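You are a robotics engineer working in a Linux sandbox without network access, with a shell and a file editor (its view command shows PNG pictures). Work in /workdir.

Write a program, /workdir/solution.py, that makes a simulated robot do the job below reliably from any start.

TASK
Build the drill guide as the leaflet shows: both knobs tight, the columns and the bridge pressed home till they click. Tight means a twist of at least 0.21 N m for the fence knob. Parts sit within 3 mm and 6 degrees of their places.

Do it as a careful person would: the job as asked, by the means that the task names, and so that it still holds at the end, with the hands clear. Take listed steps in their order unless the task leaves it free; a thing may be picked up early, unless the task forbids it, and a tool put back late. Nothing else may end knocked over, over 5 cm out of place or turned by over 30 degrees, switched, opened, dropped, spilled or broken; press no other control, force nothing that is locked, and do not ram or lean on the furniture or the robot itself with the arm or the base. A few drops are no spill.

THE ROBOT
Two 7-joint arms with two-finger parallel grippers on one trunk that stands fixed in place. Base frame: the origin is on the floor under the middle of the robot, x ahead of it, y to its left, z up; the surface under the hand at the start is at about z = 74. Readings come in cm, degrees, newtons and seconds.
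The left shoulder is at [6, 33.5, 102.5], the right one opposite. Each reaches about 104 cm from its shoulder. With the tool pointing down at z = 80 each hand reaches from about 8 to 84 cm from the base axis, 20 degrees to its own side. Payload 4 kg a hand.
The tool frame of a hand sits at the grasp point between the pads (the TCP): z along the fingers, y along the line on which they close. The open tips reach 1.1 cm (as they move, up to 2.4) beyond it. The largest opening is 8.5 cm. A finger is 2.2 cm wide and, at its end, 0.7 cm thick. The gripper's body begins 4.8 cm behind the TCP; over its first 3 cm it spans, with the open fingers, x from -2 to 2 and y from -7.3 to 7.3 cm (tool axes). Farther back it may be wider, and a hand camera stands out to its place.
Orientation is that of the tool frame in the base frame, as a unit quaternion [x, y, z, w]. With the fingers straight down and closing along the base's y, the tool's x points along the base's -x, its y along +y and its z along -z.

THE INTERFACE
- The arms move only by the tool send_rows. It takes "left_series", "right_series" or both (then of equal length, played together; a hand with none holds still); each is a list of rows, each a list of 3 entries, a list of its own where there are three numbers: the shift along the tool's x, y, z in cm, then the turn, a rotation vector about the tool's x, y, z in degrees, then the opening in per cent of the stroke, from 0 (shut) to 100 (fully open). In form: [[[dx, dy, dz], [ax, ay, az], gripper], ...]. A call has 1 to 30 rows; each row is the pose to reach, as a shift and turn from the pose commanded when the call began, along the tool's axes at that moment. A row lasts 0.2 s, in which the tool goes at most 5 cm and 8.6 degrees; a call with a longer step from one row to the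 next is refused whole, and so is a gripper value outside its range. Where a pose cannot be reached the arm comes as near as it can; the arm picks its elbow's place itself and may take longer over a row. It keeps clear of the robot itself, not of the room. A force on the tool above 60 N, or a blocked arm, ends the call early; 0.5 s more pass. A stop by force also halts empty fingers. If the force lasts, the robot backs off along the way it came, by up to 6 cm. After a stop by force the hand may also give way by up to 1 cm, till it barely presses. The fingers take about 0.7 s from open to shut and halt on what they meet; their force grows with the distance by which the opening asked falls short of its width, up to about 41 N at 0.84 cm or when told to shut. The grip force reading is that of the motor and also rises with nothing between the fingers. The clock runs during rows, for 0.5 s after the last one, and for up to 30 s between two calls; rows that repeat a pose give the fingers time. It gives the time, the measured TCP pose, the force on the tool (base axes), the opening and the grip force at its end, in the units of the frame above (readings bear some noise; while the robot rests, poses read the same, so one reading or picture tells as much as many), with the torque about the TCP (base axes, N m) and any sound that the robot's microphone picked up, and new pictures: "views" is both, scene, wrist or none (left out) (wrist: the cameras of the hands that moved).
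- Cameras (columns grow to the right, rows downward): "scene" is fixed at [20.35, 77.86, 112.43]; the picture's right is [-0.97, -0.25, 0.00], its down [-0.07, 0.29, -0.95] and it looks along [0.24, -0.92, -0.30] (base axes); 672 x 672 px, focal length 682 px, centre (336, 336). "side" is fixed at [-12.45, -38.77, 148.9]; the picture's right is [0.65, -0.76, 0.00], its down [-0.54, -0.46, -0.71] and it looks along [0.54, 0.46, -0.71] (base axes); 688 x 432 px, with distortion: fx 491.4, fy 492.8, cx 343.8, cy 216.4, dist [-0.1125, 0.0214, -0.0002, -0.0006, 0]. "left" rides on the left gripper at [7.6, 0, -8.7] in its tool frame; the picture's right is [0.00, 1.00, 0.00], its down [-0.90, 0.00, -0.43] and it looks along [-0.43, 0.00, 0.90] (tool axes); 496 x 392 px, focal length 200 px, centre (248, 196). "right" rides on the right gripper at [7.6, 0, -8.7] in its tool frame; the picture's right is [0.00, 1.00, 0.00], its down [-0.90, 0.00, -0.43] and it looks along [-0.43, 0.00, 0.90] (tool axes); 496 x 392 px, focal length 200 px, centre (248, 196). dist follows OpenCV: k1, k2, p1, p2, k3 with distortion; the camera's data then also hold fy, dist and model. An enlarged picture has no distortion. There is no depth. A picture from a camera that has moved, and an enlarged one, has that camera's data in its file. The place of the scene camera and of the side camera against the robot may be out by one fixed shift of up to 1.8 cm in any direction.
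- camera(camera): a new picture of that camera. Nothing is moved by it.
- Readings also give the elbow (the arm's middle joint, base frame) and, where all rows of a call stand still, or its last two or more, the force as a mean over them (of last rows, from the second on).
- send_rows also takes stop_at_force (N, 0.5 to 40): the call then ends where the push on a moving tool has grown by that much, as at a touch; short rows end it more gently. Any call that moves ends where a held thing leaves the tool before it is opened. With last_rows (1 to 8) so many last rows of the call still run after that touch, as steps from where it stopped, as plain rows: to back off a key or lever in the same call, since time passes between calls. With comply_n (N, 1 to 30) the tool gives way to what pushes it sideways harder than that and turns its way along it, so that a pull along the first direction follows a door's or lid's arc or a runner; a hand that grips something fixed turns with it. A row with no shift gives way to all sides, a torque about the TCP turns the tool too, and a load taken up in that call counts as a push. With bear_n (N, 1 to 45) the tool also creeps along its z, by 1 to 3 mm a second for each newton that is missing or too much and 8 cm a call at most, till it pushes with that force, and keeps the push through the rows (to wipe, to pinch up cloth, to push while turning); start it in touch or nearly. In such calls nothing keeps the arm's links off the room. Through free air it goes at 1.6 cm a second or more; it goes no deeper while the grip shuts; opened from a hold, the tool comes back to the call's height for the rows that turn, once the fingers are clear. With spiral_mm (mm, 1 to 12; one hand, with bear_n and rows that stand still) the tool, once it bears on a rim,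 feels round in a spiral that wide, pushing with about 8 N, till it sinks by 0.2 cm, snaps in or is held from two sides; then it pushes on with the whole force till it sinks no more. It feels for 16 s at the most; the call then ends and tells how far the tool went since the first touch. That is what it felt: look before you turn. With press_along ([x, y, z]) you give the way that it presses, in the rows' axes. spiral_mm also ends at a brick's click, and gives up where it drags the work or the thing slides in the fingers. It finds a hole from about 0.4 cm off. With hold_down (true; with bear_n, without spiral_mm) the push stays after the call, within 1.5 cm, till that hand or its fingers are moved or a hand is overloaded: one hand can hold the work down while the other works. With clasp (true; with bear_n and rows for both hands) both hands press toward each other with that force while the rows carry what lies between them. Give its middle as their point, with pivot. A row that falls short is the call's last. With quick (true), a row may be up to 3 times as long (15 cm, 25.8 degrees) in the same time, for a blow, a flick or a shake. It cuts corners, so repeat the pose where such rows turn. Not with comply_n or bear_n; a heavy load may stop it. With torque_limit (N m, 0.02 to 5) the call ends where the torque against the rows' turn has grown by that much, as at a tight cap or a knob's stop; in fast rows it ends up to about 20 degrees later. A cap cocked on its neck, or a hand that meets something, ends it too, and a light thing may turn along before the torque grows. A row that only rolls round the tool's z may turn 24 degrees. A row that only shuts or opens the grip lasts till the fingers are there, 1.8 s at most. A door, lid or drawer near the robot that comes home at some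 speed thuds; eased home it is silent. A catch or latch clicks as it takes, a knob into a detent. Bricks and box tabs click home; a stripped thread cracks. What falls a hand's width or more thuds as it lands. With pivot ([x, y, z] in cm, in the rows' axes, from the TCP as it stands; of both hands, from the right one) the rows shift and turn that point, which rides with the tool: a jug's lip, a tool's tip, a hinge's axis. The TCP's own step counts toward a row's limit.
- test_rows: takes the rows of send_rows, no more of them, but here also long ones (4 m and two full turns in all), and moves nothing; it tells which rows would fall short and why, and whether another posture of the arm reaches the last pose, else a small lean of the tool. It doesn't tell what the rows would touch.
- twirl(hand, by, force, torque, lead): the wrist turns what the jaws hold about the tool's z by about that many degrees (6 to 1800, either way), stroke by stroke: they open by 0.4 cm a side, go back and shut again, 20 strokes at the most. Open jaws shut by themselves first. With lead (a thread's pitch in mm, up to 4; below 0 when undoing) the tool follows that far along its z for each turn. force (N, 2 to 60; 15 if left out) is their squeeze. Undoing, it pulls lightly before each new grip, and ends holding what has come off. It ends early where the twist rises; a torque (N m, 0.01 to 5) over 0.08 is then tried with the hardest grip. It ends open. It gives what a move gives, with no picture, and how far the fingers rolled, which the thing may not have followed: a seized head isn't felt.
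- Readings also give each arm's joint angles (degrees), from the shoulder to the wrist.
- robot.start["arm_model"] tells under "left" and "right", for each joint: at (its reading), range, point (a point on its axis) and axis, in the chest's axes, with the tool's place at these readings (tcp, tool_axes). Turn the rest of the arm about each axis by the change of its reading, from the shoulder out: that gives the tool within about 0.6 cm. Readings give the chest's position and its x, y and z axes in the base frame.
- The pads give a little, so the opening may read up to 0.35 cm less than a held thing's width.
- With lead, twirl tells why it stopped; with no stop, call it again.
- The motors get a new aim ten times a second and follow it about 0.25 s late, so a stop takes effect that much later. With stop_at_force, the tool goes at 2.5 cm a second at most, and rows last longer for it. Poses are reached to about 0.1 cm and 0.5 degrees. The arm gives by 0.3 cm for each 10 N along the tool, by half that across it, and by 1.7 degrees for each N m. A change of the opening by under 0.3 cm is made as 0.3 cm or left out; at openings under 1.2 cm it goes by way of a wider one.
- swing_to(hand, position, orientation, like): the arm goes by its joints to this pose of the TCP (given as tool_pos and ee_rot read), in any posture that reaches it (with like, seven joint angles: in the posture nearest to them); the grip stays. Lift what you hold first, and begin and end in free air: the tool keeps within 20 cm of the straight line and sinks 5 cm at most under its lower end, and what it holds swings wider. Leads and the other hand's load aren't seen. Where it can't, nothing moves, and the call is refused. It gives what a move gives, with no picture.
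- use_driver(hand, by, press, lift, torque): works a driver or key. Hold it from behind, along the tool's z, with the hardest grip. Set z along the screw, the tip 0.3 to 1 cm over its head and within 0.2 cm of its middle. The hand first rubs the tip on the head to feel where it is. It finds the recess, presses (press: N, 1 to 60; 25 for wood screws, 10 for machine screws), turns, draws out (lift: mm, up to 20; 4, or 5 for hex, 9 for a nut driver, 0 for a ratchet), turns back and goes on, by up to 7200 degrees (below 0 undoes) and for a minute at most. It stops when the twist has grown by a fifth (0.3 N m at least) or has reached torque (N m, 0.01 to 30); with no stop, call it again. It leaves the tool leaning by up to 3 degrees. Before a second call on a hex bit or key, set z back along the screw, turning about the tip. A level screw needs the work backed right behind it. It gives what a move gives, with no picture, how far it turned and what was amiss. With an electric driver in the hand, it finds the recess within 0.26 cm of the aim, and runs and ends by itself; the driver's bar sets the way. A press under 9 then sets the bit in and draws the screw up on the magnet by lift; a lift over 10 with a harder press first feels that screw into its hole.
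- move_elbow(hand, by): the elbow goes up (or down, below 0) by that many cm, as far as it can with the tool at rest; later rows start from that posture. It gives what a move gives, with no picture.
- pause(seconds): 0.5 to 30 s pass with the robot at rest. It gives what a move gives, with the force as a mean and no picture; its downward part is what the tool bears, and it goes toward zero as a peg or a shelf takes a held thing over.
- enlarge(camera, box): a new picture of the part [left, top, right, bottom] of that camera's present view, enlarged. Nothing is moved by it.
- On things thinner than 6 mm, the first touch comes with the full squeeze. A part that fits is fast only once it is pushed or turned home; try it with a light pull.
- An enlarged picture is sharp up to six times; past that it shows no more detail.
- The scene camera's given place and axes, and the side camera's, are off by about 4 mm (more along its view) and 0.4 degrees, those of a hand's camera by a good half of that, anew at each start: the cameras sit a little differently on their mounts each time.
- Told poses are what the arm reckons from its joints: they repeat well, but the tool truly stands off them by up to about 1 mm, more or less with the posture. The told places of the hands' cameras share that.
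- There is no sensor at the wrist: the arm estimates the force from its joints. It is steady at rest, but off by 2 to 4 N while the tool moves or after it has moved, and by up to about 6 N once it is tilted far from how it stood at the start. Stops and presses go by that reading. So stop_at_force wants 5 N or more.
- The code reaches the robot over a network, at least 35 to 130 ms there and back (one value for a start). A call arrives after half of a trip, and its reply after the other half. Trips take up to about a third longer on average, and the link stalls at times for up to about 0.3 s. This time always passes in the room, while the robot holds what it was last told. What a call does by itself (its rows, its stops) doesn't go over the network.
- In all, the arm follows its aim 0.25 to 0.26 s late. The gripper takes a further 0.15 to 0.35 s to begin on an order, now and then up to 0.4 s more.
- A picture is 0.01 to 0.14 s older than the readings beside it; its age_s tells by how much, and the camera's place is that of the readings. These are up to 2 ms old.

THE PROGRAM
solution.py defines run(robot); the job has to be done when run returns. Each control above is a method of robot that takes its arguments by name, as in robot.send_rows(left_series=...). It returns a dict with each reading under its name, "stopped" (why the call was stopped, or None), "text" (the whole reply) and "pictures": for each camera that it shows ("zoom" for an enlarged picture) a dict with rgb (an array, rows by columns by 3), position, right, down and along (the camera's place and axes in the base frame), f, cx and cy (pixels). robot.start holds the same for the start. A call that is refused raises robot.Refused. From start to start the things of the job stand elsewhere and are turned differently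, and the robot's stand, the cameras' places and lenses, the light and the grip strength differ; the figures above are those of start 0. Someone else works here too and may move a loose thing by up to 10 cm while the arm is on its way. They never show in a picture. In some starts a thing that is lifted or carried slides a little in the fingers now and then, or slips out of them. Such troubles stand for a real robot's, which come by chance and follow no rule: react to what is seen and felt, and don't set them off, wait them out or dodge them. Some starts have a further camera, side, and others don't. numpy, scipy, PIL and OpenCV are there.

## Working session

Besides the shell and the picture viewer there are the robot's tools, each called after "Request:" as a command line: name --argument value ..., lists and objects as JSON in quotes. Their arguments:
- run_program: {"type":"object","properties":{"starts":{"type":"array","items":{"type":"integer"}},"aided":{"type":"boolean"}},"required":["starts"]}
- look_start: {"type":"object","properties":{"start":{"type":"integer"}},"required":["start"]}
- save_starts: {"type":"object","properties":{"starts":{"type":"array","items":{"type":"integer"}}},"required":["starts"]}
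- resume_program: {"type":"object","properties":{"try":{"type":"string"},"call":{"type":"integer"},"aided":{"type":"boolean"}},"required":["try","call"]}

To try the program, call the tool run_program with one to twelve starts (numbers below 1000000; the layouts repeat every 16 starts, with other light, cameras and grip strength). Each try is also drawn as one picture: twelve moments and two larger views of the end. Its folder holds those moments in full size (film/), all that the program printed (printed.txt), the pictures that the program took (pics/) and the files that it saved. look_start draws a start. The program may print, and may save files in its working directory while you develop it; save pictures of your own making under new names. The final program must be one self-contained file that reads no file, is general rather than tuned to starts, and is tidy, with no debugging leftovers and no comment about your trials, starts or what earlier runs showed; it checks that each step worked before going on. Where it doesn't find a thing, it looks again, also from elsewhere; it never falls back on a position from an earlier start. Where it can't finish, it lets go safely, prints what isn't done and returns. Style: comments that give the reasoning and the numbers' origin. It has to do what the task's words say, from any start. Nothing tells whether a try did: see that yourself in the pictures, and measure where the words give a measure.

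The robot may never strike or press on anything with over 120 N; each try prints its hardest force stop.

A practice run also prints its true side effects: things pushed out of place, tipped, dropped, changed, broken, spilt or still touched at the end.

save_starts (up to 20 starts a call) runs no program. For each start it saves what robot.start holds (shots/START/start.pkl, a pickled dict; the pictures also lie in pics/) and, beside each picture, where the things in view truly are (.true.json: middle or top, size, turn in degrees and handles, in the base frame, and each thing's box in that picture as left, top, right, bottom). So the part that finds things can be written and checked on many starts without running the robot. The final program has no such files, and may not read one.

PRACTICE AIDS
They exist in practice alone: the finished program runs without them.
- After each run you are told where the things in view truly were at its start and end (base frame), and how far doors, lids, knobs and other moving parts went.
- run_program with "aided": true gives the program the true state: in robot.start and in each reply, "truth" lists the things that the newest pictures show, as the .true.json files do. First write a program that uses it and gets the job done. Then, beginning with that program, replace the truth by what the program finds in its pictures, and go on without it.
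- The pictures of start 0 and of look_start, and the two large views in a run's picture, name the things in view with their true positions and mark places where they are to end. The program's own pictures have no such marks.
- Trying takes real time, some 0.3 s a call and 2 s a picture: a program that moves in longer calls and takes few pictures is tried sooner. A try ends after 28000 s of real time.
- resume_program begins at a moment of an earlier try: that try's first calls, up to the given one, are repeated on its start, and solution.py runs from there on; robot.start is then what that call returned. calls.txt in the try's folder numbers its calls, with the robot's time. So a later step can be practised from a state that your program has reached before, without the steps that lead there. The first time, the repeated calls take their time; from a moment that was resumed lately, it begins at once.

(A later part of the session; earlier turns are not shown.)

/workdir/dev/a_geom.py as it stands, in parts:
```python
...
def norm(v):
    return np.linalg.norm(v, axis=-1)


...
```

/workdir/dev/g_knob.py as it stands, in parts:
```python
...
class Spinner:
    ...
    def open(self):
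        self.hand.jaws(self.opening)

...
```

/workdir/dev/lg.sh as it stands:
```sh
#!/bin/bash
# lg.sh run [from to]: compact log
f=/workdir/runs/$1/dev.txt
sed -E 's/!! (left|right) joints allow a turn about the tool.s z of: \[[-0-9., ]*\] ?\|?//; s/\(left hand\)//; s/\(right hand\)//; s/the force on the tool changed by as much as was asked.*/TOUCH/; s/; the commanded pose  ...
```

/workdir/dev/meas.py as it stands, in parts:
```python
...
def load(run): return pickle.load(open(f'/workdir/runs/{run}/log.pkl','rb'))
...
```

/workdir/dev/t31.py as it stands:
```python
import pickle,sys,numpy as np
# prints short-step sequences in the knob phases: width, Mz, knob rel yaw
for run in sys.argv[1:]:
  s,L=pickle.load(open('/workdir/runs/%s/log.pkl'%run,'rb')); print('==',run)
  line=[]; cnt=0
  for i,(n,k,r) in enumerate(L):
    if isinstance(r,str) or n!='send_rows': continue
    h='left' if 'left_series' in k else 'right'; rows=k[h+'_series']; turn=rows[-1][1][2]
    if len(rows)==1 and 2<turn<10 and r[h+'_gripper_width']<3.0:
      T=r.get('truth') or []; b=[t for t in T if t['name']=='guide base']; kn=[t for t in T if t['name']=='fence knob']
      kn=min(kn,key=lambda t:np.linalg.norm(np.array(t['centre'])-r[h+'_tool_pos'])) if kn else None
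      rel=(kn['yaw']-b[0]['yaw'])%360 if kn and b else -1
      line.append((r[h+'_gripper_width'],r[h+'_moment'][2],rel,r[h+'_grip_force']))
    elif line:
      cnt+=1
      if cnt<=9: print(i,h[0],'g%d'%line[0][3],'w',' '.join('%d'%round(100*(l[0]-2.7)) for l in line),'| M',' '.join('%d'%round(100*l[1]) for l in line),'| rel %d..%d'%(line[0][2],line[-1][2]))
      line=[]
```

```bash
cd /workdir/dev; sed -i 's/if cnt<=9:/if 9<cnt<=42:/' t31.py; python t31.py 021_start35 2>&1 | cut -c1-220; ./lg.sh 021_start35 150 210 | grep -i "torque" | cut -c1-260; ls ../runs/022_start41 ../runs/023_start41 ../runs/024_start29
```

```text
== 021_start35
335 r g24 w 9 9 9 9 9 9 5 5 | M 0 10 0 14 2 16 21 13 | rel 103..50
349 r g29 w 18 18 18 18 18 18 18 18 | M -4 4 16 11 1 -9 0 13 | rel 42..349
363 r g25 w 18 18 18 18 18 18 18 18 | M 4 20 9 4 -6 -5 18 6 | rel 342..290
377 r g24 w 5 5 5 5 5 5 5 5 | M -2 -9 -5 11 10 13 -12 3 | rel 282..229
391 r g29 w 18 18 18 18 18 18 18 18 | M -4 8 20 0 0 8 30 40 | rel 221..170
405 r g22 w 9 5 5 13 18 18 13 5 | M -3 13 40 45 15 25 4 29 | rel 169..158
419 r g30 w 18 13 5 13 18 18 13 5 | M 17 19 31 31 35 18 14 25 | rel 158..157
433 r g29 w 18 13 5 9 18 18 13 5 | M 19 9 20 41 50 32 31 14 | rel 157..156
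447 r g26 w 18 18 9 9 18 18 18 5 | M 20 -2 0 39 36 53 -7 2 | rel 156..156
461 r g27 w 18 18 9 9 18 18 18 9 | M -3 10 19 40 48 41 21 -3 | rel 156..155
475 r g26 w 18 18 9 5 13 18 18 9 | M 33 11 10 41 42 32 28 15 | rel 155..154
504 r g28 w 18 18 13 5 13 18 18 13 | M 35 42 -11 44 31 26 14 26 | rel 154..154
518 r g27 w 18 18 13 5 13 18 18 13 | M 48 21 26 15 40 34 27 19 | rel 153..153
532 r g27 w 18 18 13 5 13 18 18 13 | M 44 25 26 7 44 18 13 11 | rel 152..152
546 r g27 w 18 18 18 9 9 18 18 13 | M 39 15 33 17 39 34 38 18 | rel 152..151
560 r g28 w 18 18 18 9 9 18 18 18 | M 39 33 19 5 61 39 43 9 | rel 151..150
574 r g28 w 13 18 18 9 9 18 18 18 | M 31 35 31 2 56 48 44 26 | rel 150..149
588 r g27 w 13 18 18 13 5 13 18 18 | M 28 30 24 6 29 43 33 -2 | rel 149..148
602 r g28 w 13 18 18 13 5 13 18 18 | M 65 39 30 18 30 39 25 39 | rel 148..147
778 l g25 w 9 9 9 9 9 9 5 5 | M -10 4 0 3 2 -1 -11 -5 | rel 224..172
792 l g34 w 18 18 18 18 18 18 18 18 | M -15 -11 3 -7 12 21 27 16 | rel 165..117
806 l g26 w 5 5 9 18 18 13 5 13 | M 11 30 29 28 12 12 13 32 | rel 117..108
820 l g32 w 18 9 9 18 18 13 5 9 | M 6 -5 40 34 7 7 7 34 | rel 108..108
834 l g32 w 18 9 9 18 18 18 9 9 | M 11 -11 33 34 16 5 -3 19 | rel 108..107
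848 l g32 w 18 9 9 18 18 18 9 9 | M 26 -9 29 33 27 5 -2 35 | rel 107..106
862 l g32 w 18 9 5 13 18 18 9 9 | M 16 -11 38 29 20 14 -10 26 | rel 106..105
876 l g34 w 18 13 5 13 18 18 9 5 | M 27 -5 27 23 22 1 -8 43 | rel 105..105
890 l g33 w 18 13 5 13 18 18 13 5 | M 10 -5 29 27 22 14 5 16 | rel 105..104
904 l g33 w 18 13 5 13 18 18 13 5 | M 16 -8 18 43 23 16 -3 5 | rel 104..103
918 l g34 w 18 13 5 13 18 18 13 5 | M 33 5 22 32 16 19 -11 33 | rel 103..103
932 l g35 w 18 13 5 13 18 18 13 5 | M 21 -7 7 28 31 17 16 16 | rel 103..102
946 l g34 w 18 13 9 9 18 18 13 5 | M 26 -11 -13 36 31 12 5 -3 | rel 102..101
960 l g34 w 18 18 9 9 18 18 13 5 | M 35 3 -10 36 19 16 0 14 | rel 101..101
 161 278.0 . r 12 {'torque_limit': 0.28} [-3.4 -4.17 5.47] F [-1.5, -0.2, 9.8] Mz 0.09 w 2.75 25.6 [74, 59, 73, 104, -62, 68, -50] 
 176 307.4 . r 12 {'torque_limit': 0.28} [-3.08 -4.46 5.4 ] F [-1.7, -1.0, 8.1] Mz 0.06 w 2.75 23.3 [72, 56, 69, 103, -59, 65, -51] 
 191 336.5 . r 12 {'torque_limit': 0.28} [-2.84 -4.82 5.51] F [0.9, -0.4, 1.3] Mz 0.12 w 2.83 26.3 [23, 39, -13, 101, 13, 41, 101] stopped in row 3 : the torque grew by the amount asked; the commanded pose is now the measured one
../runs/022_start41:
calls.txt
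film
film.png
printed.txt
solution.py

../runs/023_start41:
calls.txt
film
film.png
printed.txt
solution.py

../runs/024_start29:
calls.txt
dev.txt
film
film.png
log.pkl
pics
printed.txt
solution.py
```

```bash
cd /workdir/dev; ./lg.sh 021_start35 120 208 | cut -c1-230; python turns.py 021_start35
```

```text
 120 199.8 . r 2 [-4.15 -3.64 8.16] F [2.0, -1.0, 0.8] Mz -0.12 w 3.63 0.0 [72, 49, 63, 102, -50, 61, -60] 
 120 200.9 TROUBLE tighten the robot refused a move (row 1 steps farther than a row can; nothing moved)
 120 200.9 >> recover
 121 200.9 . r 9 [-6.33 -2.87 13.54] F [1.9, -0.4, 0.7] Mz 0.01 w 3.63 0.1 [56, 42, 48, 90, -40, 79, -17] 
 122 203.7 . r 0 {'hand': 'right', 'by': 25} [-6.33 -2.86 13.55] F [0.9, 0.4, 0.8] Mz 0.19 w 3.63 0.1 [45, 37, 27, 90, -29, 72, -27] !! right hand out of reach, approached as far as the arm can: row 1
 123 205.4 . r 2 [-6.34 -2.86 13.54] F [0.8, 0.2, 0.8] Mz 0.19 w 3.63 0.0 [45, 37, 27, 90, -29, 72, -27] 
 124 206.6 fit measure_guide 1 shift [ 0.2 -0.06 0. ] turn [0. 0. 1.17] support 0.49 base [ 0.3 -0.14 0. ] 1.3
 124 206.6 scored sits 1 0.58 shift [-0.06 0.02 -0.07] turn 1.1 ERR [ 0.08 -0.04 -0.09] tilt 1/0
 124 206.6 sits knob True 
 124 206.6 >> tighten knob
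 125 206.6 . r 29 [-3.87 -3.79 8.48] F [-0.1, 0.6, 3.4] Mz 0.2 w 3.63 0.0 [20, 37, -22, 100, 18, 46, 139] 
 126 213.6 . r 8 {'saf': 6.0} [-3.88 -3.77 5.51] F [0.9, 1.3, 2.6] Mz 0.2 w 3.63 0.1 [20, 40, -21, 101, 20, 42, 137] 
 127 216.1 . r 1 [-3.88 -3.78 5.52] F [0.9, 1.3, 2.8] Mz 0.19 w 3.63 0.2 [20, 40, -21, 101, 20, 41, 137] 
 128 217.0 . r 1 [-3.88 -3.7 5.57] F [0.6, 2.5, 2.4] Mz 0.22 w 2.88 42.9 [20, 40, -21, 101, 20, 41, 137] 
 129 218.6 . r 1 [-3.88 -3.73 5.56] F [1.6, 3.2, 2.3] Mz 0.18 w 2.88 26.5 [20, 40, -21, 101, 20, 41, 137] 
 130 220.0 . r 2 [-3.88 -3.72 5.56] F [-0.9, 0.5, 10.9] Mz 0.18 w 2.88 27.2 [20, 40, -21, 101, 20, 41, 137] 
 131 221.1 . r 12 {'torque_limit': 0.28} [-3.91 -3.74 5.43] F [-3.9, 1.2, 7.0] Mz 0.14 w 2.88 26.8 [75, 58, 71, 104, -61, 67, -52] 
 132 225.3 . r 1 [-3.91 -3.75 5.43] F [-1.1, 0.4, 1.1] Mz 0.16 w 3.63 0.0 [75, 58, 71, 104, -61, 67, -52] 
 133 227.2 REFUSED send_rows row 1 steps farther than a row can; nothing moved
 134 227.2 . r 1 [-3.91 -3.75 5.43] F [-1.2, 0.4, 1.1] Mz 0.17 w 3.63 0.0 [75, 58, 71, 104, -61, 67, -52] 
 135 228.3 . r 2 [-3.84 -3.82 8.07] F [1.0, 0.2, 0.2] Mz 0.22 w 3.63 0.0 [75, 55, 73, 103, -58, 69, -54] 
 135 229.4 TROUBLE tighten the robot refused a move (row 1 steps farther than a row can; nothing moved)
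 135 229.4 >> recover
 136 229.4 . r 9 [-5.98 -3.03 13.56] F [1.3, 0.0, 2.6] Mz 0.2 w 3.63 0.1 [60, 47, 58, 90, -46, 84, -11] 
 137 232.2 . r 0 {'hand': 'right', 'by': 25} [-6. -3.03 13.55] F [1.9, -0.8, 1.3] Mz 0.08 w 3.63 0.1 [35, 36, 12, 89, -21, 69, -34] !! right hand out of reach, approached as far as the arm can: row 1
 138 234.7 . r 2 [-6.01 -3.04 13.54] F [1.8, -0.8, 1.3] Mz 0.08 w 3.63 0.0 [35, 36, 12, 89, -21, 69, -34] 
 139 235.8 fit measure_guide 1 shift [ 0.09 -0.11 0. ] turn [ 0. -0. 1.46] support 0.51 base [ 0.4 -0.25 0. ] 2.8
 139 235.8 scored sits 1 0.58 shift [-0.06 0.01 -0.13] turn 0.6 ERR [ 0.07 -0.07 -0.05] tilt 1/0
 139 235.8 sits knob True 
 139 235.8 >> tighten knob
 140 235.8 . r 29 [-3.69 -4. 8.5 ] F [0.6, -0.2, 1.5] Mz 0.22 w 3.63 0.1 [11, 40, -35, 99, 29, 49, 129] 
 141 242.8 . r 8 {'saf': 6.0} [-3.72 -3.94 5.51] F [-0.2, 0.4, 2.3] Mz 0.1 w 3.63 0.1 [12, 43, -34, 101, 32, 45, 127] 
 142 245.2 . r 1 [-3.69 -3.95 5.53] F [-0.2, 0.5, 2.3] Mz 0.11 w 3.63 0.0 [12, 43, -34, 101, 32, 45, 127] 
 143 246.1 . r 1 [-3.7 -3.9 5.56] F [-1.1, 3.0, 2.7] Mz 0.06 w 2.79 42.6 [12, 43, -34, 101, 31, 45, 127] 
 144 247.4 . r 1 [-3.7 -3.9 5.56] F [-1.1, 3.1, 2.8] Mz 0.1 w 2.79 26.2 [12, 43, -33, 101, 32, 45, 127] 
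 145 248.8 . r 2 [-3.71 -3.9 5.55] F [-2.9, 1.8, 10.6] Mz 0.12 w 2.79 26.3 [12, 43, -33, 101, 32, 45, 127] 
 146 250.0 . r 12 {'torque_limit': 0.28} [-3.67 -3.96 5.45] F [-1.6, -0.8, 8.3] Mz 0.04 w 2.75 26.3 [70, 51, 61, 104, -54, 59, -56] 
 147 254.2 . r 1 [-3.67 -3.96 5.45] F [1.0, -0.7, 0.9] Mz 0.05 w 3.67 0.0 [70, 51, 61, 104, -54, 59, -56] 
 148 255.8 REFUSED send_rows row 1 steps farther than a row can; nothing moved
 149 255.8 . r 1 [-3.67 -3.96 5.45] F [1.0, -0.7, 1.0] Mz 0.05 w 3.67 0.1 [70, 51, 61, 104, -54, 59, -56] 
 150 257.0 . r 2 [-3.7 -3.99 8.09] F [0.1, -0.1, -0.4] Mz 0.03 w 3.63 0.1 [72, 49, 63, 102, -50, 62, -59] 
 150 258.2 TROUBLE tighten the robot refused a move (row 1 steps farther than a row can; nothing moved)
 150 258.2 >> recover
 151 258.2 . r 9 [-5.76 -3.3 13.56] F [-0.2, -0.9, 1.0] Mz -0.18 w 3.63 0.1 [55, 43, 47, 90, -40, 79, -17] 
 152 260.9 . r 0 {'hand': 'right', 'by': 25} [-5.77 -3.29 13.56] F [0.6, 0.1, 1.6] Mz 0.22 w 3.63 0.1 [44, 38, 27, 89, -29, 72, -27] !! right hand out of reach, approached as far as the arm can: row 1
 153 262.6 . r 2 [-5.78 -3.29 13.55] F [0.5, 0.0, 1.6] Mz 0.21 w 3.63 0.0 [44, 38, 27, 89, -29, 72, -27] 
 154 263.8 fit measure_guide 1 shift [ 0.16 -0.11 0. ] turn [ 0. -0. 1.42] support 0.54 base [ 0.56 -0.36 0. ] 4.2
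 154 263.8 scored sits 1 0.56 shift [-0.03 0. -0.19] turn 1.3 ERR [ 0.05 -0.09 -0. ] tilt 1/0
 154 263.8 sits knob True 
 154 263.8 >> tighten knob
 155 263.8 . r 29 [-3.43 -4.22 8.49] F [0.5, -1.0, 1.7] Mz 0.19 w 3.63 0.0 [19, 37, -22, 100, 18, 46, 139] 
 156 270.7 . r 8 {'saf': 6.0} [-3.46 -4.24 5.53] F [0.6, -0.7, 3.1] Mz 0.03 w 3.63 0.0 [19, 40, -21, 101, 20, 42, 138] 
 157 273.1 . r 1 [-3.44 -4.23 5.56] F [0.5, -0.7, 3.1] Mz 0.04 w 3.63 0.1 [19, 40, -21, 101, 20, 42, 138] 
 158 274.0 . r 1 [-3.47 -4.1 5.59] F [-0.1, 1.2, 3.0] Mz 0.16 w 2.79 42.6 [19, 40, -21, 101, 20, 42, 138] 
 159 275.4 . r 1 [-3.46 -4.12 5.59] F [-0.8, 1.5, 4.9] Mz 0.11 w 2.79 26.7 [19, 40, -21, 101, 20, 42, 138] 
 160 276.8 . r 2 [-3.46 -4.12 5.59] F [-2.9, 0.3, 11.9] Mz 0.09 w 2.79 25.7 [19, 40, -21, 101, 20, 42, 138] 
 161 278.0 . r 12 {'torque_limit': 0.28} [-3.4 -4.17 5.47] F [-1.5, -0.2, 9.8] Mz 0.09 w 2.75 25.6 [74, 59, 73, 104, -62, 68, -50] 
 162 282.2 . r 1 [-3.41 -4.18 5.47] F [0.1, -0.1, 2.1] Mz 0.1 w 3.63 0.1 [74, 59, 73, 104, -62, 68, -50] 
 163 283.9 REFUSED send_rows row 1 steps farther than a row can; nothing moved
 164 283.9 . r 1 [-3.4 -4.17 5.47] F [0.1, -0.1, 2.1] Mz 0.1 w 3.63 0.1 [74, 59, 73, 104, -62, 68, -50] 
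 165 285.1 . r 2 [-3.45 -4.22 8.1 ] F [-0.9, 0.7, 0.3] Mz -0.1 w 3.63 0.0 [75, 56, 75, 102, -58, 71, -52] 
 165 286.3 TROUBLE tighten the robot refused a move (row 1 steps farther than a row can; nothing moved)
 165 286.3 >> recover
 166 286.3 . r 9 [-5.56 -3.43 13.57] F [0.8, -2.3, 0.9] Mz 0.01 w 3.63 0.1 [60, 48, 60, 90, -47, 86, -10] 
 167 289.1 . r 0 {'hand': 'right', 'by': 25} [-5.56 -3.42 13.56] F [0.9, -0.1, 0.0] Mz 0.06 w 3.63 0.0 [40, 37, 22, 89, -26, 71, -28] !! right hand out of reach, approached as far as the arm can: row 1
 168 291.4 . r 2 [-5.58 -3.43 13.54] F [0.9, 0.0, 0.1] Mz 0.06 w 3.63 0.0 [40, 37, 22, 89, -27, 71, -28] 
 169 292.5 fit measure_guide 1 shift [ 0.18 -0.12 0. ] turn [ 0. -0. 1.6] support 0.53 base [ 0.74 -0.48 0. ] 5.8
 169 292.5 scored sits 1 0.57 shift [-0.05 -0. -0.27] turn 1.2 ERR [ 0.12 -0.02 -0.08] tilt 1/0
 169 292.5 sits knob True 
 169 292.5 >> tighten knob
 170 292.5 . r 29 [-3.15 -4.41 8.51] F [0.1, -0.6, 1.5] Mz 0.03 w 3.63 0.0 [15, 38, -27, 99, 22, 47, 136] 
 171 299.5 . r 8 {'saf': 6.0} [-3.14 -4.48 5.55] F [0.8, 1.1, 2.1] Mz 0.12 w 3.63 0.0 [16, 41, -26, 101, 24, 43, 134] 
 172 301.8 . r 1 [-3.13 -4.47 5.56] F [0.8, 1.2, 2.1] Mz 0.1 w 3.63 0.1 [16, 41, -26, 101, 24, 43, 134] 
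 173 302.9 . r 1 [-3.17 -4.38 5.58] F [0.4, 2.6, 1.3] Mz 0.02 w 2.83 42.9 [16, 41, -26, 101, 24, 43, 134] 
 174 304.8 . r 1 [-3.15 -4.42 5.58] F [0.3, 2.3, 0.6] Mz 0.18 w 2.83 27.0 [16, 41, -26, 101, 24, 43, 134] 
 175 306.3 . r 2 [-3.15 -4.42 5.58] F [-1.4, -0.1, 9.0] Mz 0.13 w 2.83 26.2 [16, 41, -26, 101, 24, 43, 134] 
 176 307.4 . r 12 {'torque_limit': 0.28} [-3.08 -4.46 5.4 ] F [-1.7, -1.0, 8.1] Mz 0.06 w 2.75 23.3 [72, 56, 69, 103, -59, 65, -51] 
 177 311.7 . r 1 [-3.08 -4.47 5.4 ] F [-0.5, -0.8, 3.0] Mz 0.08 w 3.63 0.0 [72, 56, 68, 103, -59, 65, -51] 
 178 313.5 REFUSED send_rows row 1 steps farther than a row can; nothing moved
 179 313.5 . r 1 [-3.08 -4.47 5.4 ] F [-0.6, -0.8, 3.1] Mz 0.09 w 3.63 0.1 [72, 56, 68, 103, -59, 65, -51] 
 180 314.6 . r 2 [-3.14 -4.44 8.09] F [0.6, 1.1, -1.1] Mz 0.0 w 3.63 0.1 [73, 54, 71, 102, -56, 67, -54] 
 180 315.7 TROUBLE tighten the robot refused a move (row 1 steps farther than a row can; nothing moved)
 180 315.7 >> recover
 181 315.7 . r 9 [-5.27 -3.66 13.58] F [2.4, 1.0, 0.6] Mz 0.03 w 3.63 0.0 [58, 46, 56, 89, -45, 83, -12] 
 182 318.5 . r 0 {'hand': 'right', 'by': 25} [-5.27 -3.67 13.58] F [1.7, 0.8, 1.4] Mz 0.25 w 3.63 0.1 [39, 37, 19, 89, -25, 71, -30] !! right hand out of reach, approached as far as the arm can: row 1
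 183 320.8 . r 2 [-5.29 -3.67 13.56] F [1.6, 0.9, 1.4] Mz 0.26 w 3.63 0.1 [39, 37, 20, 89, -25, 71, -30] 
 184 321.9 fit measure_guide 1 shift [ 0.15 -0.19 0. ] turn [0. 0. 2.1] support 0.55 base [ 0.9 -0.67 0. ] 7.9
 184 321.9 scored sits 1 0.60 shift [-0.1 0.01 -0.45] turn 1.0 ERR [-0.03 -0.04 -0.17] tilt 1/0
 184 321.9 sits knob True 
 184 321.9 >> tighten knob
 185 321.9 . r 29 [-2.87 -4.78 8.56] F [1.7, 0.4, 1.0] Mz 0.1 w 3.63 0.1 [14, 38, -28, 99, 23, 47, 136] 
 186 328.9 . r 8 {'saf': 6.0} [-2.86 -4.78 5.58] F [0.9, 0.2, 3.5] Mz 0.15 w 3.63 0.1 [15, 41, -27, 100, 25, 43, 134] 
 187 331.3 . r 1 [-2.85 -4.77 5.61] F [1.0, 0.2, 3.5] Mz 0.16 w 3.63 0.1 [15, 41, -27, 100, 25, 43, 134] 
 188 332.2 . r 1 [-2.83 -4.69 5.54] F [0.4, 1.0, 3.4] Mz -0.12 w 2.83 42.7 [15, 41, -27, 100, 25, 43, 134] 
 189 333.8 . r 1 [-2.83 -4.69 5.54] F [0.5, 0.1, 3.3] Mz -0.11 w 2.83 26.6 [15, 41, -27, 100, 25, 43, 134] 
 190 335.3 . r 2 [-2.83 -4.69 5.54] F [-1.4, -1.6, 11.5] Mz -0.12 w 2.83 26.2 [15, 41, -27, 100, 25, 43, 134] 
 191 336.5 . r 12 {'torque_limit': 0.28} [-2.84 -4.82 5.51] F [0.9, -0.4, 1.3] Mz 0.12 w 2.83 26.3 [23, 39, -13, 101, 13, 41, 101] stopped in row 3 : the torque grew by the amount asked; the commanded pose is now the measured one
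 192 338.7 . r 1 [-2.84 -4.82 5.51] F [0.5, 0.0, 1.2] Mz 0.13 w 3.59 0.1 [23, 39, -13, 101, 13, 41, 101] 
 193 340.0 . r 10 [-2.87 -4.66 5.62] F [1.2, -0.2, 0.3] Mz 0.0 w 3.63 0.1 [70, 52, 63, 103, -54, 60, -56] 
 193 343.7 steadying_pose [5.11 6.78 4.1 ] (array([-8.49, 8.49, 0. ]), np.float64(-160.00000000000003)) 
 194 343.7 . l 17 [4.99 6.73 5.17] F [0.8, 1.7, -0.3] Mz -0.04 w 0.0 33.9 [14, 51, -20, 78, 5, 56, -51] 
 195 348.0 . l 14 {'saf': 6.0} [4.98 6.73 3.77] F [0.0, 2.9, 1.9] Mz 0.05 w 0.0 34.3 [14, 52, -20, 78, 5, 54, -51] stopped in row 13 : TOUCH
 196 351.4 . l 10 {'bear_n': 20, 'hold_down': True, 'press_along': [0.18843198440409162, -0.08786727736897122, 0.9781476007338058]} [4.98 6.71 3.74] F [-5.1, 6.4, 19.0] Mz 0.08 w 0.0 34.3 [14, 52, -20, 78, 5, 54, -51] 
 197 354.1 . r 1 [-2.86 -4.64 5.66] F [1.0, 0.1, 2.5] Mz 0.11 w 3.63 0.1 [65, 47, 52, 102, -46, 54, -46] 
 198 355.3 . r 1 [-2.93 -4.65 5.56] F [-0.1, -1.7, -0.5] Mz 0.29 w 3.63 0.1 [60, 43, 42, 102, -38, 49, -39] 
 199 356.2 . r 1 [-2.89 -4.65 5.58] F [0.4, 0.2, 1.0] Mz 0.15 w 3.63 0.1 [53, 40, 31, 102, -29, 44, -32] 
 200 357.1 . r 1 [-2.91 -4.73 5.61] F [-1.5, -0.4, 0.6] Mz 0.12 w 3.63 0.0 [46, 39, 20, 102, -19, 42, -25] 
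 200 358.2 twists TW 0.17 [0.11 0.29 0.15 0.12] rel -68.0 [48.4, -3.6] -82.0 
 201 358.2 . r 1 [-2.95 -4.75 5.61] F [-1.6, -2.7, 0.5] Mz 0.13 w 2.79 25.9 [46, 38, 20, 102, -19, 42, -25] 
 202 359.8 . r 1 [-2.95 -4.75 5.61] F [-1.1, -1.9, -0.9] Mz 0.05 w 2.79 25.5 [48, 39, 22, 102, -21, 42, -31] 
 203 360.8 . r 1 [-2.95 -4.76 5.61] F [0.3, -2.8, 1.2] Mz 0.17 w 2.79 25.6 [49, 39, 24, 102, -22, 43, -37] 
 204 361.7 . r 1 [-2.95 -4.76 5.61] F [-0.5, -1.8, -0.4] Mz 0.06 w 2.79 25.6 [50, 39, 26, 102, -24, 43, -43] 
 205 362.6 . r 1 [-2.95 -4.76 5.6 ] F [-0.3, -1.8, -1.0] Mz -0.07 w 2.79 25.6 [51, 40, 28, 102, -26, 44, -49] 
 206 363.6 . r 1 [-2.96 -4.76 5.6 ] F [-2.2, -3.3, -1.8] Mz 0.17 w 2.79 25.5 [53, 40, 30, 102, -27, 44, -55] 
 207 364.6 . r 1 [-2.96 -4.77 5.6 ] F [0.0, -2.2, 0.0] Mz 0.0 w 2.79 25.1 [54, 41, 32, 102, -29, 45, -61] 
 208 365.5 . r 1 [-2.96 -4.77 5.6 ] F [-1.1, -2.5, -0.8] Mz 0.16 w 2.79 25.3 [55, 41, 34, 102, -31, 45, -67] 
== 021_start35
-1 first 191.0 final 2203.0 259(9.2) 521(9.1) 784(9.0) 1043(9.0) 1296(8.9) 1339(8.9) 1347(8.9) 1362(8.9) 1370(8.9) 1384(8.9) 1392(8.8) 1400(8.8) 1415(8.8) 1430(8.8) 1445(8.8) 1453(8.8) 1468(8.8) 1482(8.8) 1490(8.8) 1504(8.8) 1512(8.8) 1520(8.8) 1528(8.8) 1543(8.8) 1558(8.8) 1573(8.8) 1588(8.8) 1603(8.8) 1617(8.8) 1625(8.8) 1633(8.8) 1647(8.8) 1655(8.8) 1670(8.8) 1685(8.8) 1699(8.8) 1708(8.8) 1723(8.8) 1738(8.8) 1746(8.8) 1761(8.7) 1776(8.7) 1791(8.7) 1806(8.7) 1821(8.7) 1836(8.7) 1851(8.7) 1866(8.7) 1881(8.7) 1896(8.7) 1911(8.7) 1926(8.7) 1941(8.7) 1949(8.7) 1964(8.7) 1972(8.7) 1986(8.7) 1994(8.7) 2002(8.7) 2017(8.7) 2032(8.7) 2047(8.7) 2061(8.7) 2069(8.7) 2077(8.7) 2092(8.7) 2107(8.6) 2122(8.6) 2130(8.6) 2144(8.6) 2152(8.6) 2167(8.6) 2181(8.6) 2190(8.6) 2198(8.6) 2203(8.6) 2204(8.6)
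1 first 146.0 final 2208.0 259(9.2) 519(9.1) 781(9.0) 1038(9.0) 1295(8.9) 1554(8.8) 1813(8.7) 2077(8.7) 2089(8.7) 2104(8.7) 2119(8.6) 2134(8.6) 2149(8.6) 2163(8.6) 2171(8.6) 2185(8.6) 2197(8.6) 2205(8.6)
```

```bash
cd /workdir/dev; for r in 021_start39 021_start41 024_start29 024_start41; do echo == $r; ./lg.sh $r | grep -E "fit measure_guide|>> (do|tighten)" | cut -c1-140 | awk '/>> tighten/{p=3} p>0{print; p--}' | head -8; ./lg.sh $r | grep "fit measure_guide" | tail -1 | cut -c1-140; done
```

```text
== 021_start39
 152 332.4 >> tighten knob
 168 363.7 fit measure_guide 1 shift [ 0.03 -0.03 -0. ] turn [ 0. -0. 0.12] support 0.59 base [ 0.13 -0.03 -0. ] 0.1
 168 363.7 >> tighten knob
 182 391.9 fit measure_guide 1 shift [ 0.04 -0.01 -0. ] turn [ 0. -0. 0.25] support 0.61 base [ 0.17 -0.04 -0.01] 0.4
 182 391.9 >> tighten knob
 196 419.1 fit measure_guide 1 shift [ 0.01 -0.03 -0. ] turn [-0. -0. 0.07] support 0.63 base [ 0.18 -0.07 -0.01] 0.5
 196 419.1 >> tighten knob
 211 448.4 fit measure_guide 1 shift [ 0.02 0.01 -0. ] turn [ 0. -0. 0.23] support 0.60 base [ 0.2 -0.06 -0.01] 0.7
 782 1552.0 fit measure_guide 1 shift [-0.01 0.02 -0. ] turn [-0. 0. -0.09] support 0.53 base [ 0.95 -0.23 -0.03] -2.5
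== 021_start41
 134 283.5 >> tighten knob
 150 313.6 fit measure_guide 1 shift [ 0.12 0.06 -0. ] turn [-0. -0. 0.99] support 0.69 base [ 0.18 0.04 -0. ] 1.0
 150 313.6 >> tighten knob
 166 342.7 fit measure_guide 1 shift [ 0.14 0.04 -0. ] turn [-0. -0. -0.02] support 0.69 base [ 0.32 0.08 -0.01] 1.0
 166 342.7 >> tighten knob
 182 371.8 fit measure_guide 1 shift [ 0.16 0.01 -0. ] turn [-0. -0. 0.66] support 0.69 base [ 0.48 0.09 -0.01] 1.6
 182 371.8 >> tighten knob
 198 400.8 fit measure_guide 1 shift [ 0.12 0.05 -0. ] turn [-0. -0. 0.28] support 0.68 base [ 0.6 0.14 -0.01] 1.9
 891 1582.9 fit measure_guide 1 shift [ 0.04 0.04 -0. ] turn [ 0. -0. 0.01] support 0.57 base [ 1.34 0.42 -0.03] 1.1
== 024_start29
 59 123.1 >> tighten knob
 59 123.1 fit measure_guide 1 shift [-0.06 0.04 -0. ] turn [ 0. -0. -0.74] support 0.58 base [-0.1 -0.03 -0. ] -0.9
== 024_start41
 75 154.3 >> tighten knob
 75 154.3 fit measure_guide 1 shift [-0. -0.03 -0. ] turn [ 0. -0. 0.09] support 0.67 base [ 0.05 -0.03 -0. ] 0.1
```

```bash
cd /workdir/dev; cat > t32.py <<'E'
import pickle,sys,numpy as np
for run in sys.argv[1:]:
  s,L=pickle.load(open('/workdir/runs/%s/log.pkl'%run,'rb')); print('==',run)
  last={}; out=[]
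  for i,(n,k,r) in enumerate(L):
    if isinstance(r,str) or n!='send_rows': continue
    h='left' if 'left_series' in k else 'right'; rows=k[h+'_series']; g=rows[-1][2]*.085
    if abs(g-last.get(h,-1))>.01 and r[h+'_grip_force']>3: out.append('%s%d:%.2f>%.2f,%d'%(h[0],i,g,r[h+'_gripper_width'],r[h+'_grip_force']))
    last[h]=g
  print(' '.join(out[:22]),'...',' '.join(out[-14:]))
E
python t32.py 021_start35 021_start39 021_start41 024_start29 024_start41
```

```text
== 021_start35
l36:0.00>0.00,35 l46:0.00>3.59,42 l66:0.00>2.65,43 r87:0.00>2.75,42 r112:0.00>2.88,42 r113:2.18>2.88,26 r127:0.00>2.88,42 r128:2.18>2.88,26 r142:0.00>2.79,42 r143:2.08>2.79,26 r157:0.00>2.79,42 r158:2.08>2.79,26 r172:0.00>2.83,42 r173:2.13>2.83,27 r187:0.00>2.83,42 r188:2.12>2.83,26 l193:0.00>0.00,33 r200:2.12>2.79,25 r214:2.12>2.88,25 r228:2.12>2.83,25 r242:2.12>2.79,25 r256:2.12>2.88,29 ... l853:2.09>2.88,33 l867:2.09>2.88,33 l881:2.09>2.88,33 l895:2.09>2.88,33 l909:2.09>2.88,33 l923:2.09>2.88,33 l937:2.09>2.88,33 l951:2.09>2.88,33 l965:2.09>2.88,34 l979:2.09>2.88,33 l993:2.09>2.88,29 l1007:2.09>2.83,33 l1021:2.09>2.83,29 l1035:2.09>2.83,29
== 021_start39
l38:0.00>0.00,24 l48:0.00>3.60,29 l68:0.00>2.56,30 l84:0.00>2.67,29 l97:0.00>2.60,30 l108:0.00>2.65,30 r129:0.00>2.80,30 r140:0.00>2.88,29 r157:0.00>2.84,29 r171:0.00>2.76,30 r185:0.00>2.84,29 r200:0.00>2.88,29 r214:0.00>2.88,29 r228:0.00>2.88,30 r242:0.00>2.76,29 r256:0.00>2.84,29 l261:0.00>0.00,23 r268:0.00>2.88,29 r282:0.00>2.88,30 r296:0.00>2.88,29 r310:0.00>2.88,29 r335:0.00>2.84,29 ... l490:0.00>2.84,29 l504:0.00>2.88,29 l518:0.00>2.84,29 l532:0.00>2.84,29 l559:0.00>1.40,30 l584:0.00>1.40,29 l607:0.00>2.76,29 l629:0.00>2.65,29 r652:0.00>2.04,29 l673:0.00>2.00,30 r694:0.00>4.20,29 r715:0.00>2.52,29 r741:0.00>1.76,29 r767:0.00>1.83,29
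== 021_start41
l36:0.00>0.00,31 l46:0.00>3.60,38 l66:0.00>2.56,38 l82:0.00>2.66,39 l104:0.00>2.88,38 l120:0.00>2.88,38 r138:0.00>2.88,39 r139:2.10>2.88,38 r154:0.00>2.81,39 r155:2.04>2.81,38 r170:0.00>2.81,39 r171:2.04>2.81,38 r186:0.00>2.84,38 r187:2.06>2.84,39 r202:0.00>2.88,38 r203:2.10>2.88,38 r218:0.00>2.88,38 r219:2.10>2.88,39 r234:0.00>2.81,39 r235:2.04>2.81,38 r250:0.00>2.84,38 r251:2.06>2.84,39 ... l597:2.10>2.81,30 l611:2.10>2.81,26 l625:2.10>2.81,23 l639:2.10>2.77,23 l666:0.00>1.40,39 l689:0.00>1.40,38 l712:0.00>2.74,38 l740:0.00>2.81,39 l760:0.00>2.12,38 l781:0.00>2.02,38 r802:0.00>4.18,38 l823:0.00>2.59,38 r850:0.00>1.76,38 r876:0.00>1.84,38
== 024_start29
l36:0.00>0.00,28 r47:0.00>2.81,34 r62:0.00>2.88,34 r68:0.00>2.83,35 r74:0.00>2.76,34 r80:0.00>2.83,34 r86:0.00>2.88,34 r92:0.00>2.88,34 r98:0.00>2.83,34 r104:0.00>2.76,34 r118:0.00>2.88,34 r145:0.00>2.88,35 r172:0.00>2.76,34 r199:0.00>2.81,35 r226:0.00>2.81,34 ... r47:0.00>2.81,34 r62:0.00>2.88,34 r68:0.00>2.83,35 r74:0.00>2.76,34 r80:0.00>2.83,34 r86:0.00>2.88,34 r92:0.00>2.88,34 r98:0.00>2.83,34 r104:0.00>2.76,34 r118:0.00>2.88,34 r145:0.00>2.88,35 r172:0.00>2.76,34 r199:0.00>2.81,35 r226:0.00>2.81,34
== 024_start41
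l36:0.00>0.00,27 r47:0.00>2.81,39 r63:0.00>2.88,38 r78:0.00>2.77,38 r79:1.99>2.77,38 r85:1.99>2.84,37 r91:1.99>2.88,38 r97:1.99>2.88,37 r103:1.99>2.84,38 r109:1.99>2.77,30 r115:1.99>2.84,38 r121:1.99>2.88,30 r135:1.99>2.81,33 r162:1.99>2.88,31 r189:1.99>2.88,38 r216:1.99>2.88,38 r243:1.99>2.88,38 ... r78:0.00>2.77,38 r79:1.99>2.77,38 r85:1.99>2.84,37 r91:1.99>2.88,38 r97:1.99>2.88,37 r103:1.99>2.84,38 r109:1.99>2.77,30 r115:1.99>2.84,38 r121:1.99>2.88,30 r135:1.99>2.81,33 r162:1.99>2.88,31 r189:1.99>2.88,38 r216:1.99>2.88,38 r243:1.99>2.88,38
```

```bash
cd /workdir/dev; cat > t33.py <<'E'
import pickle,sys,glob,numpy as np
from scipy.spatial.transform import Rotation as Rot
def lean(side,p,R):
    S=np.array([6,33.5*side,102.5]); W=p-30.95*R[:,2]-S; d=np.linalg.norm(W)
    el=np.degrees(np.arctan2(W[2],np.hypot(W[0],W[1]))); a=np.degrees(np.arccos(np.clip((42.1**2+d*d-31.45**2)/(2*42.1*d),-1,1)))
    return 90-el-a
for f in sorted(glob.glob('/workdir/runs/0[12]*/log.pkl')):
  try: s,L=pickle.load(open(f,'rb'))
  except Exception as e: continue
  cur=dict(s); out=[]
  for i,(n,k,r) in enumerate(L):
    if isinstance(r,str): continue
    if n=='send_rows':
      h='left' if 'left_series' in k else 'right'; side=1 if h=='left' else -1
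      p=np.array(cur[h+'_tool_pos']); R=Rot.from_quat(cur[h+'_ee_rot']).as_matrix()
      ls=[lean(side,p+R@row[0],R@Rot.from_rotvec(np.radians(row[1])).as_matrix()) for row in k[h+'_series']]
      j=r[h+'_joint angles']
      if min(ls)<4 or abs(j[2])>100 or j[1]<0: out.append('%s%d:%.0f,%.0f,%.0f[%d %d %d]'%(h[0],i+1,ls[0],min(ls),ls[-1],j[0],j[1],j[2]))
    cur.update(r)
  if f.split('/')[3] in('021_start35','021_start36','021_start39','021_start41') or f.split('/')[3][:3] in ('017','015'): print(f.split('/')[3],len(L),' '.join(out[:16]))
E
python t33.py
```

```text
Traceback (most recent call last):
  File "/workdir/dev/t33.py", line 10, in <module>
    cur=dict(s); out=[]
ValueError: dictionary update sequence element #0 has length 9; 2 is required
```

```bash
cd /workdir/dev; sed -i "s#runs/0\[12\]\*/log#runs/02[1]*/log#; s/  if f.split.*: print/  print/" t33.py; python t33.py | cut -c1-900
```

```text
021_start35 1053 l3:8,1,2[-28 2 -12] r4:15,-10,-9[-3 -10 -26] r8:-6,-6,34[15 35 -18] r20:28,1,2[-49 3 -33] l21:-2,-8,-4[-13 -5 -50] l25:-1,-1,39[15 41 -31] l79:44,2,2[-85 14 -81] r80:-0,-4,16[17 21 -43] l194:3,3,50[14 51 -20] l480:46,2,2[-83 10 -75] l488:3,3,50[15 51 -19] l607:46,2,2[-80 10 -73] r641:44,2,2[-15 1 2] r642:2,2,2[-14 1 1] l643:2,2,40[41 39 1] r762:3,3,49[21 48 4]
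021_start36 97 l3:18,2,2[-59 4 -45] r20:40,1,2[-32 2 -16] l21:-1,-5,-5[-54 -8 -60] l25:-1,-1,39[-135 -51 -111] l27:39,39,39[-153 -39 -159] l31:39,16,16[-155 -22 -130] l35:17,17,38[-135 -42 -145] l37:38,31,31[-127 -32 -152] l39:33,33,49[-140 -51 -151] l40:49,49,52[-139 -53 -148] l41:48,15,15[-111 -15 -150] l43:15,15,32[-104 -45 -117] l45:32,32,32[-135 -31 -170] l47:30,24,31[-98 -33 -147] l49:31,31,31[-98 -33 -147] l50:31,31,35[-101 -38 -149]
021_start39 783 l3:17,2,2[-25 2 -8] r4:7,-12,-12[-56 -22 -49] r6:-12,-12,-12[-38 -16 -40] r10:-8,-8,32[0 37 -38] r22:25,1,2[-85 22 -91] l23:-1,-6,1[2 2 -46] l121:47,2,2[0 1 17] r122:2,2,30[-10 45 -60] l262:3,3,53[37 52 14] l324:49,2,2[-4 1 13] r358:39,2,2[-5 1 12] l359:1,1,42[58 43 23] r470:3,3,41[19 41 9] r546:36,2,2[-7 1 9] l573:51,2,2[-6 1 11] r574:2,2,23[24 23 -14]
021_start41 892 l3:15,2,2[-21 1 -4] r4:14,-3,-3[1 -2 -20] r8:1,1,41[19 41 -6] r20:32,2,2[-33 2 -17] l21:-1,-3,2[5 3 -31] l135:36,2,2[-2 1 15] r136:2,2,39[8 45 -39] l257:4,4,56[30 55 16] l319:52,2,2[-5 1 12] r344:37,1,2[-85 19 -88] l345:2,2,43[50 43 23] r464:3,3,42[-6 50 -43] r653:37,2,2[-85 17 -85] l794:40,1,1[-9 1 7] r815:37,2,2[-84 24 -92] l816:3,3,58[29 58 -4]
```

```bash
cd /workdir/dev; ./lg.sh 021_start36 70 100 | cut -c1-200 | tail -32; tail -5 ../runs/021_start36/calls.txt | cut -c1-200; cat x_nofence.py
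```

```text
 87 156.0 >> recover
 88 156.0 . l 4 [-14.21 -13.56 10.54] F [0.3, 1.3, -1.9] Mz -0.03 w 3.47 0.1 [-126, -35, -175, 95, 2, 44, 174] !! left hand out of reach, approached as far as the arm can: row 1 (row 1: joint 3, 7 at 
 88 157.3 TROUBLE travel the left hand stopped on its way (out of reach)
 88 157.3 >> recover
 89 157.3 . l 3 [-15.05 -14.16 10.52] F [0.4, 0.8, -2.4] Mz 0.01 w 3.47 0.1 [-125, -35, -175, 94, 2, 44, 175] !! left hand out of reach, approached as far as the arm can: row 1 (row 1: joint 3, 7 at i
 89 158.4 TROUBLE travel the left hand stopped on its way (out of reach)
 89 158.4 >> recover
 90 158.4 . l 3 [-15.5 -14.43 10.51] F [-0.1, 1.7, -1.3] Mz -0.15 w 3.47 0.0 [-124, -35, -175, 95, 2, 44, 174] !! left hand out of reach, approached as far as the arm can: row 1 (row 1: joint 3, 7 at 
 90 159.6 TROUBLE travel the left hand stopped on its way (out of reach)
 90 159.6 >> recover
 91 159.6 . l 3 [-15.89 -14.8 10.54] F [0.2, 2.6, -1.2] Mz -0.12 w 3.47 0.1 [-124, -35, -175, 94, 2, 44, 175] !! left hand out of reach, approached as far as the arm can: row 1 (row 1: joint 3, 7 at i
 91 160.7 TROUBLE travel the left hand stopped on its way (out of reach)
 91 160.7 >> recover
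 92 160.7 . l 3 [-16.25 -15.07 10.53] F [-0.1, 1.9, -1.0] Mz -0.06 w 3.47 0.0 [-123, -35, -175, 94, 3, 44, 175] !! left hand out of reach, approached as far as the arm can: row 1 (row 1: joint 3, 7 at
 92 161.9 TROUBLE travel the left hand stopped on its way (out of reach)
 92 161.9 >> recover
 93 161.9 . l 3 [-16.55 -15.23 10.56] F [0.0, 1.0, -1.4] Mz -0.01 w 3.47 0.0 [-123, -35, -175, 94, 3, 44, 175] !! left hand out of reach, approached as far as the arm can: row 1 (row 1: joint 3, 7 at 
 93 163.1 TROUBLE travel the left hand stopped on its way (out of reach)
 93 163.1 >> recover
 94 163.1 . l 3 [-16.84 -15.44 10.57] F [1.4, 1.0, -0.6] Mz -0.05 w 3.47 0.0 [-122, -35, -175, 94, 3, 45, 174] !! left hand out of reach, approached as far as the arm can: row 1 (row 1: joint 3, 7 at 
 94 164.5 TROUBLE travel the left hand stopped on its way (out of reach)
 94 164.5 >> recover
 95 164.5 . l 3 [-17.1 -15.63 10.56] F [1.9, 1.8, -0.7] Mz -0.03 w 3.47 0.1 [-122, -35, -175, 94, 3, 45, 174] !! left hand out of reach, approached as far as the arm can: row 1 (row 1: joint 3, 7 at i
 95 165.8 TROUBLE travel the left hand stopped on its way (out of reach)
 95 165.8 >> recover
 96 165.8 . l 3 [-17.33 -15.86 10.56] F [1.8, 1.8, -1.2] Mz -0.14 w 3.47 0.0 [-121, -35, -175, 94, 3, 45, 174] !! left hand out of reach, approached as far as the arm can: row 1 (row 1: joint 3, 7 at 
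 96 167.0 TROUBLE travel the left hand stopped on its way (out of reach)
 96 167.0 >> recover
 96 167.0 TROUBLE do the knob is not in its place
 96 167.0 >> recover
 97 167.0 . l 23 [-16.66 35.1 28.75] F [0.2, 1.0, -2.4] Mz -0.12 w 3.47 0.0 [-143, -5, -118, 104, -5, 72, 96] 
 97 172.4 END real 1113 cpu 124
93 163.1 s send_rows
94 164.5 s send_rows
95 165.8 s send_rows
96 167.0 s send_rows
97 172.4 s send_rows

STEPS[:] = STEPS[2:3]
def _finish(self, start):
    for _ in range(5):
        idle = self.twists(start + np.linspace(0.8, 0, 5) * SHORT_STROKE); self.shut(); L = []
        for a in np.arange(3, 61, 3):
            self.roll(start + a); T = _S['log'][-1][2]['truth']; p = self.hand.pose()[:3, 3]
            k = min([t for t in T if t['name'] == 'fence knob'], key=lambda t: norm(t['centre'] - p)); b = [t for t in T if t['name'] == 'guide base'][0]
            L.append((100 * (self.hand.read('moment')[2] - np.mean(idle)), (k['yaw'] - b['yaw']) % 360, 100 * self.hand.width()))
        for row in np.array(L).T: _say('CURVE', *['%4d' % round(v) for v in row], k['centre'][2])
        self.open()
    raise SystemError('enough')
Spinner.finish = _finish
```

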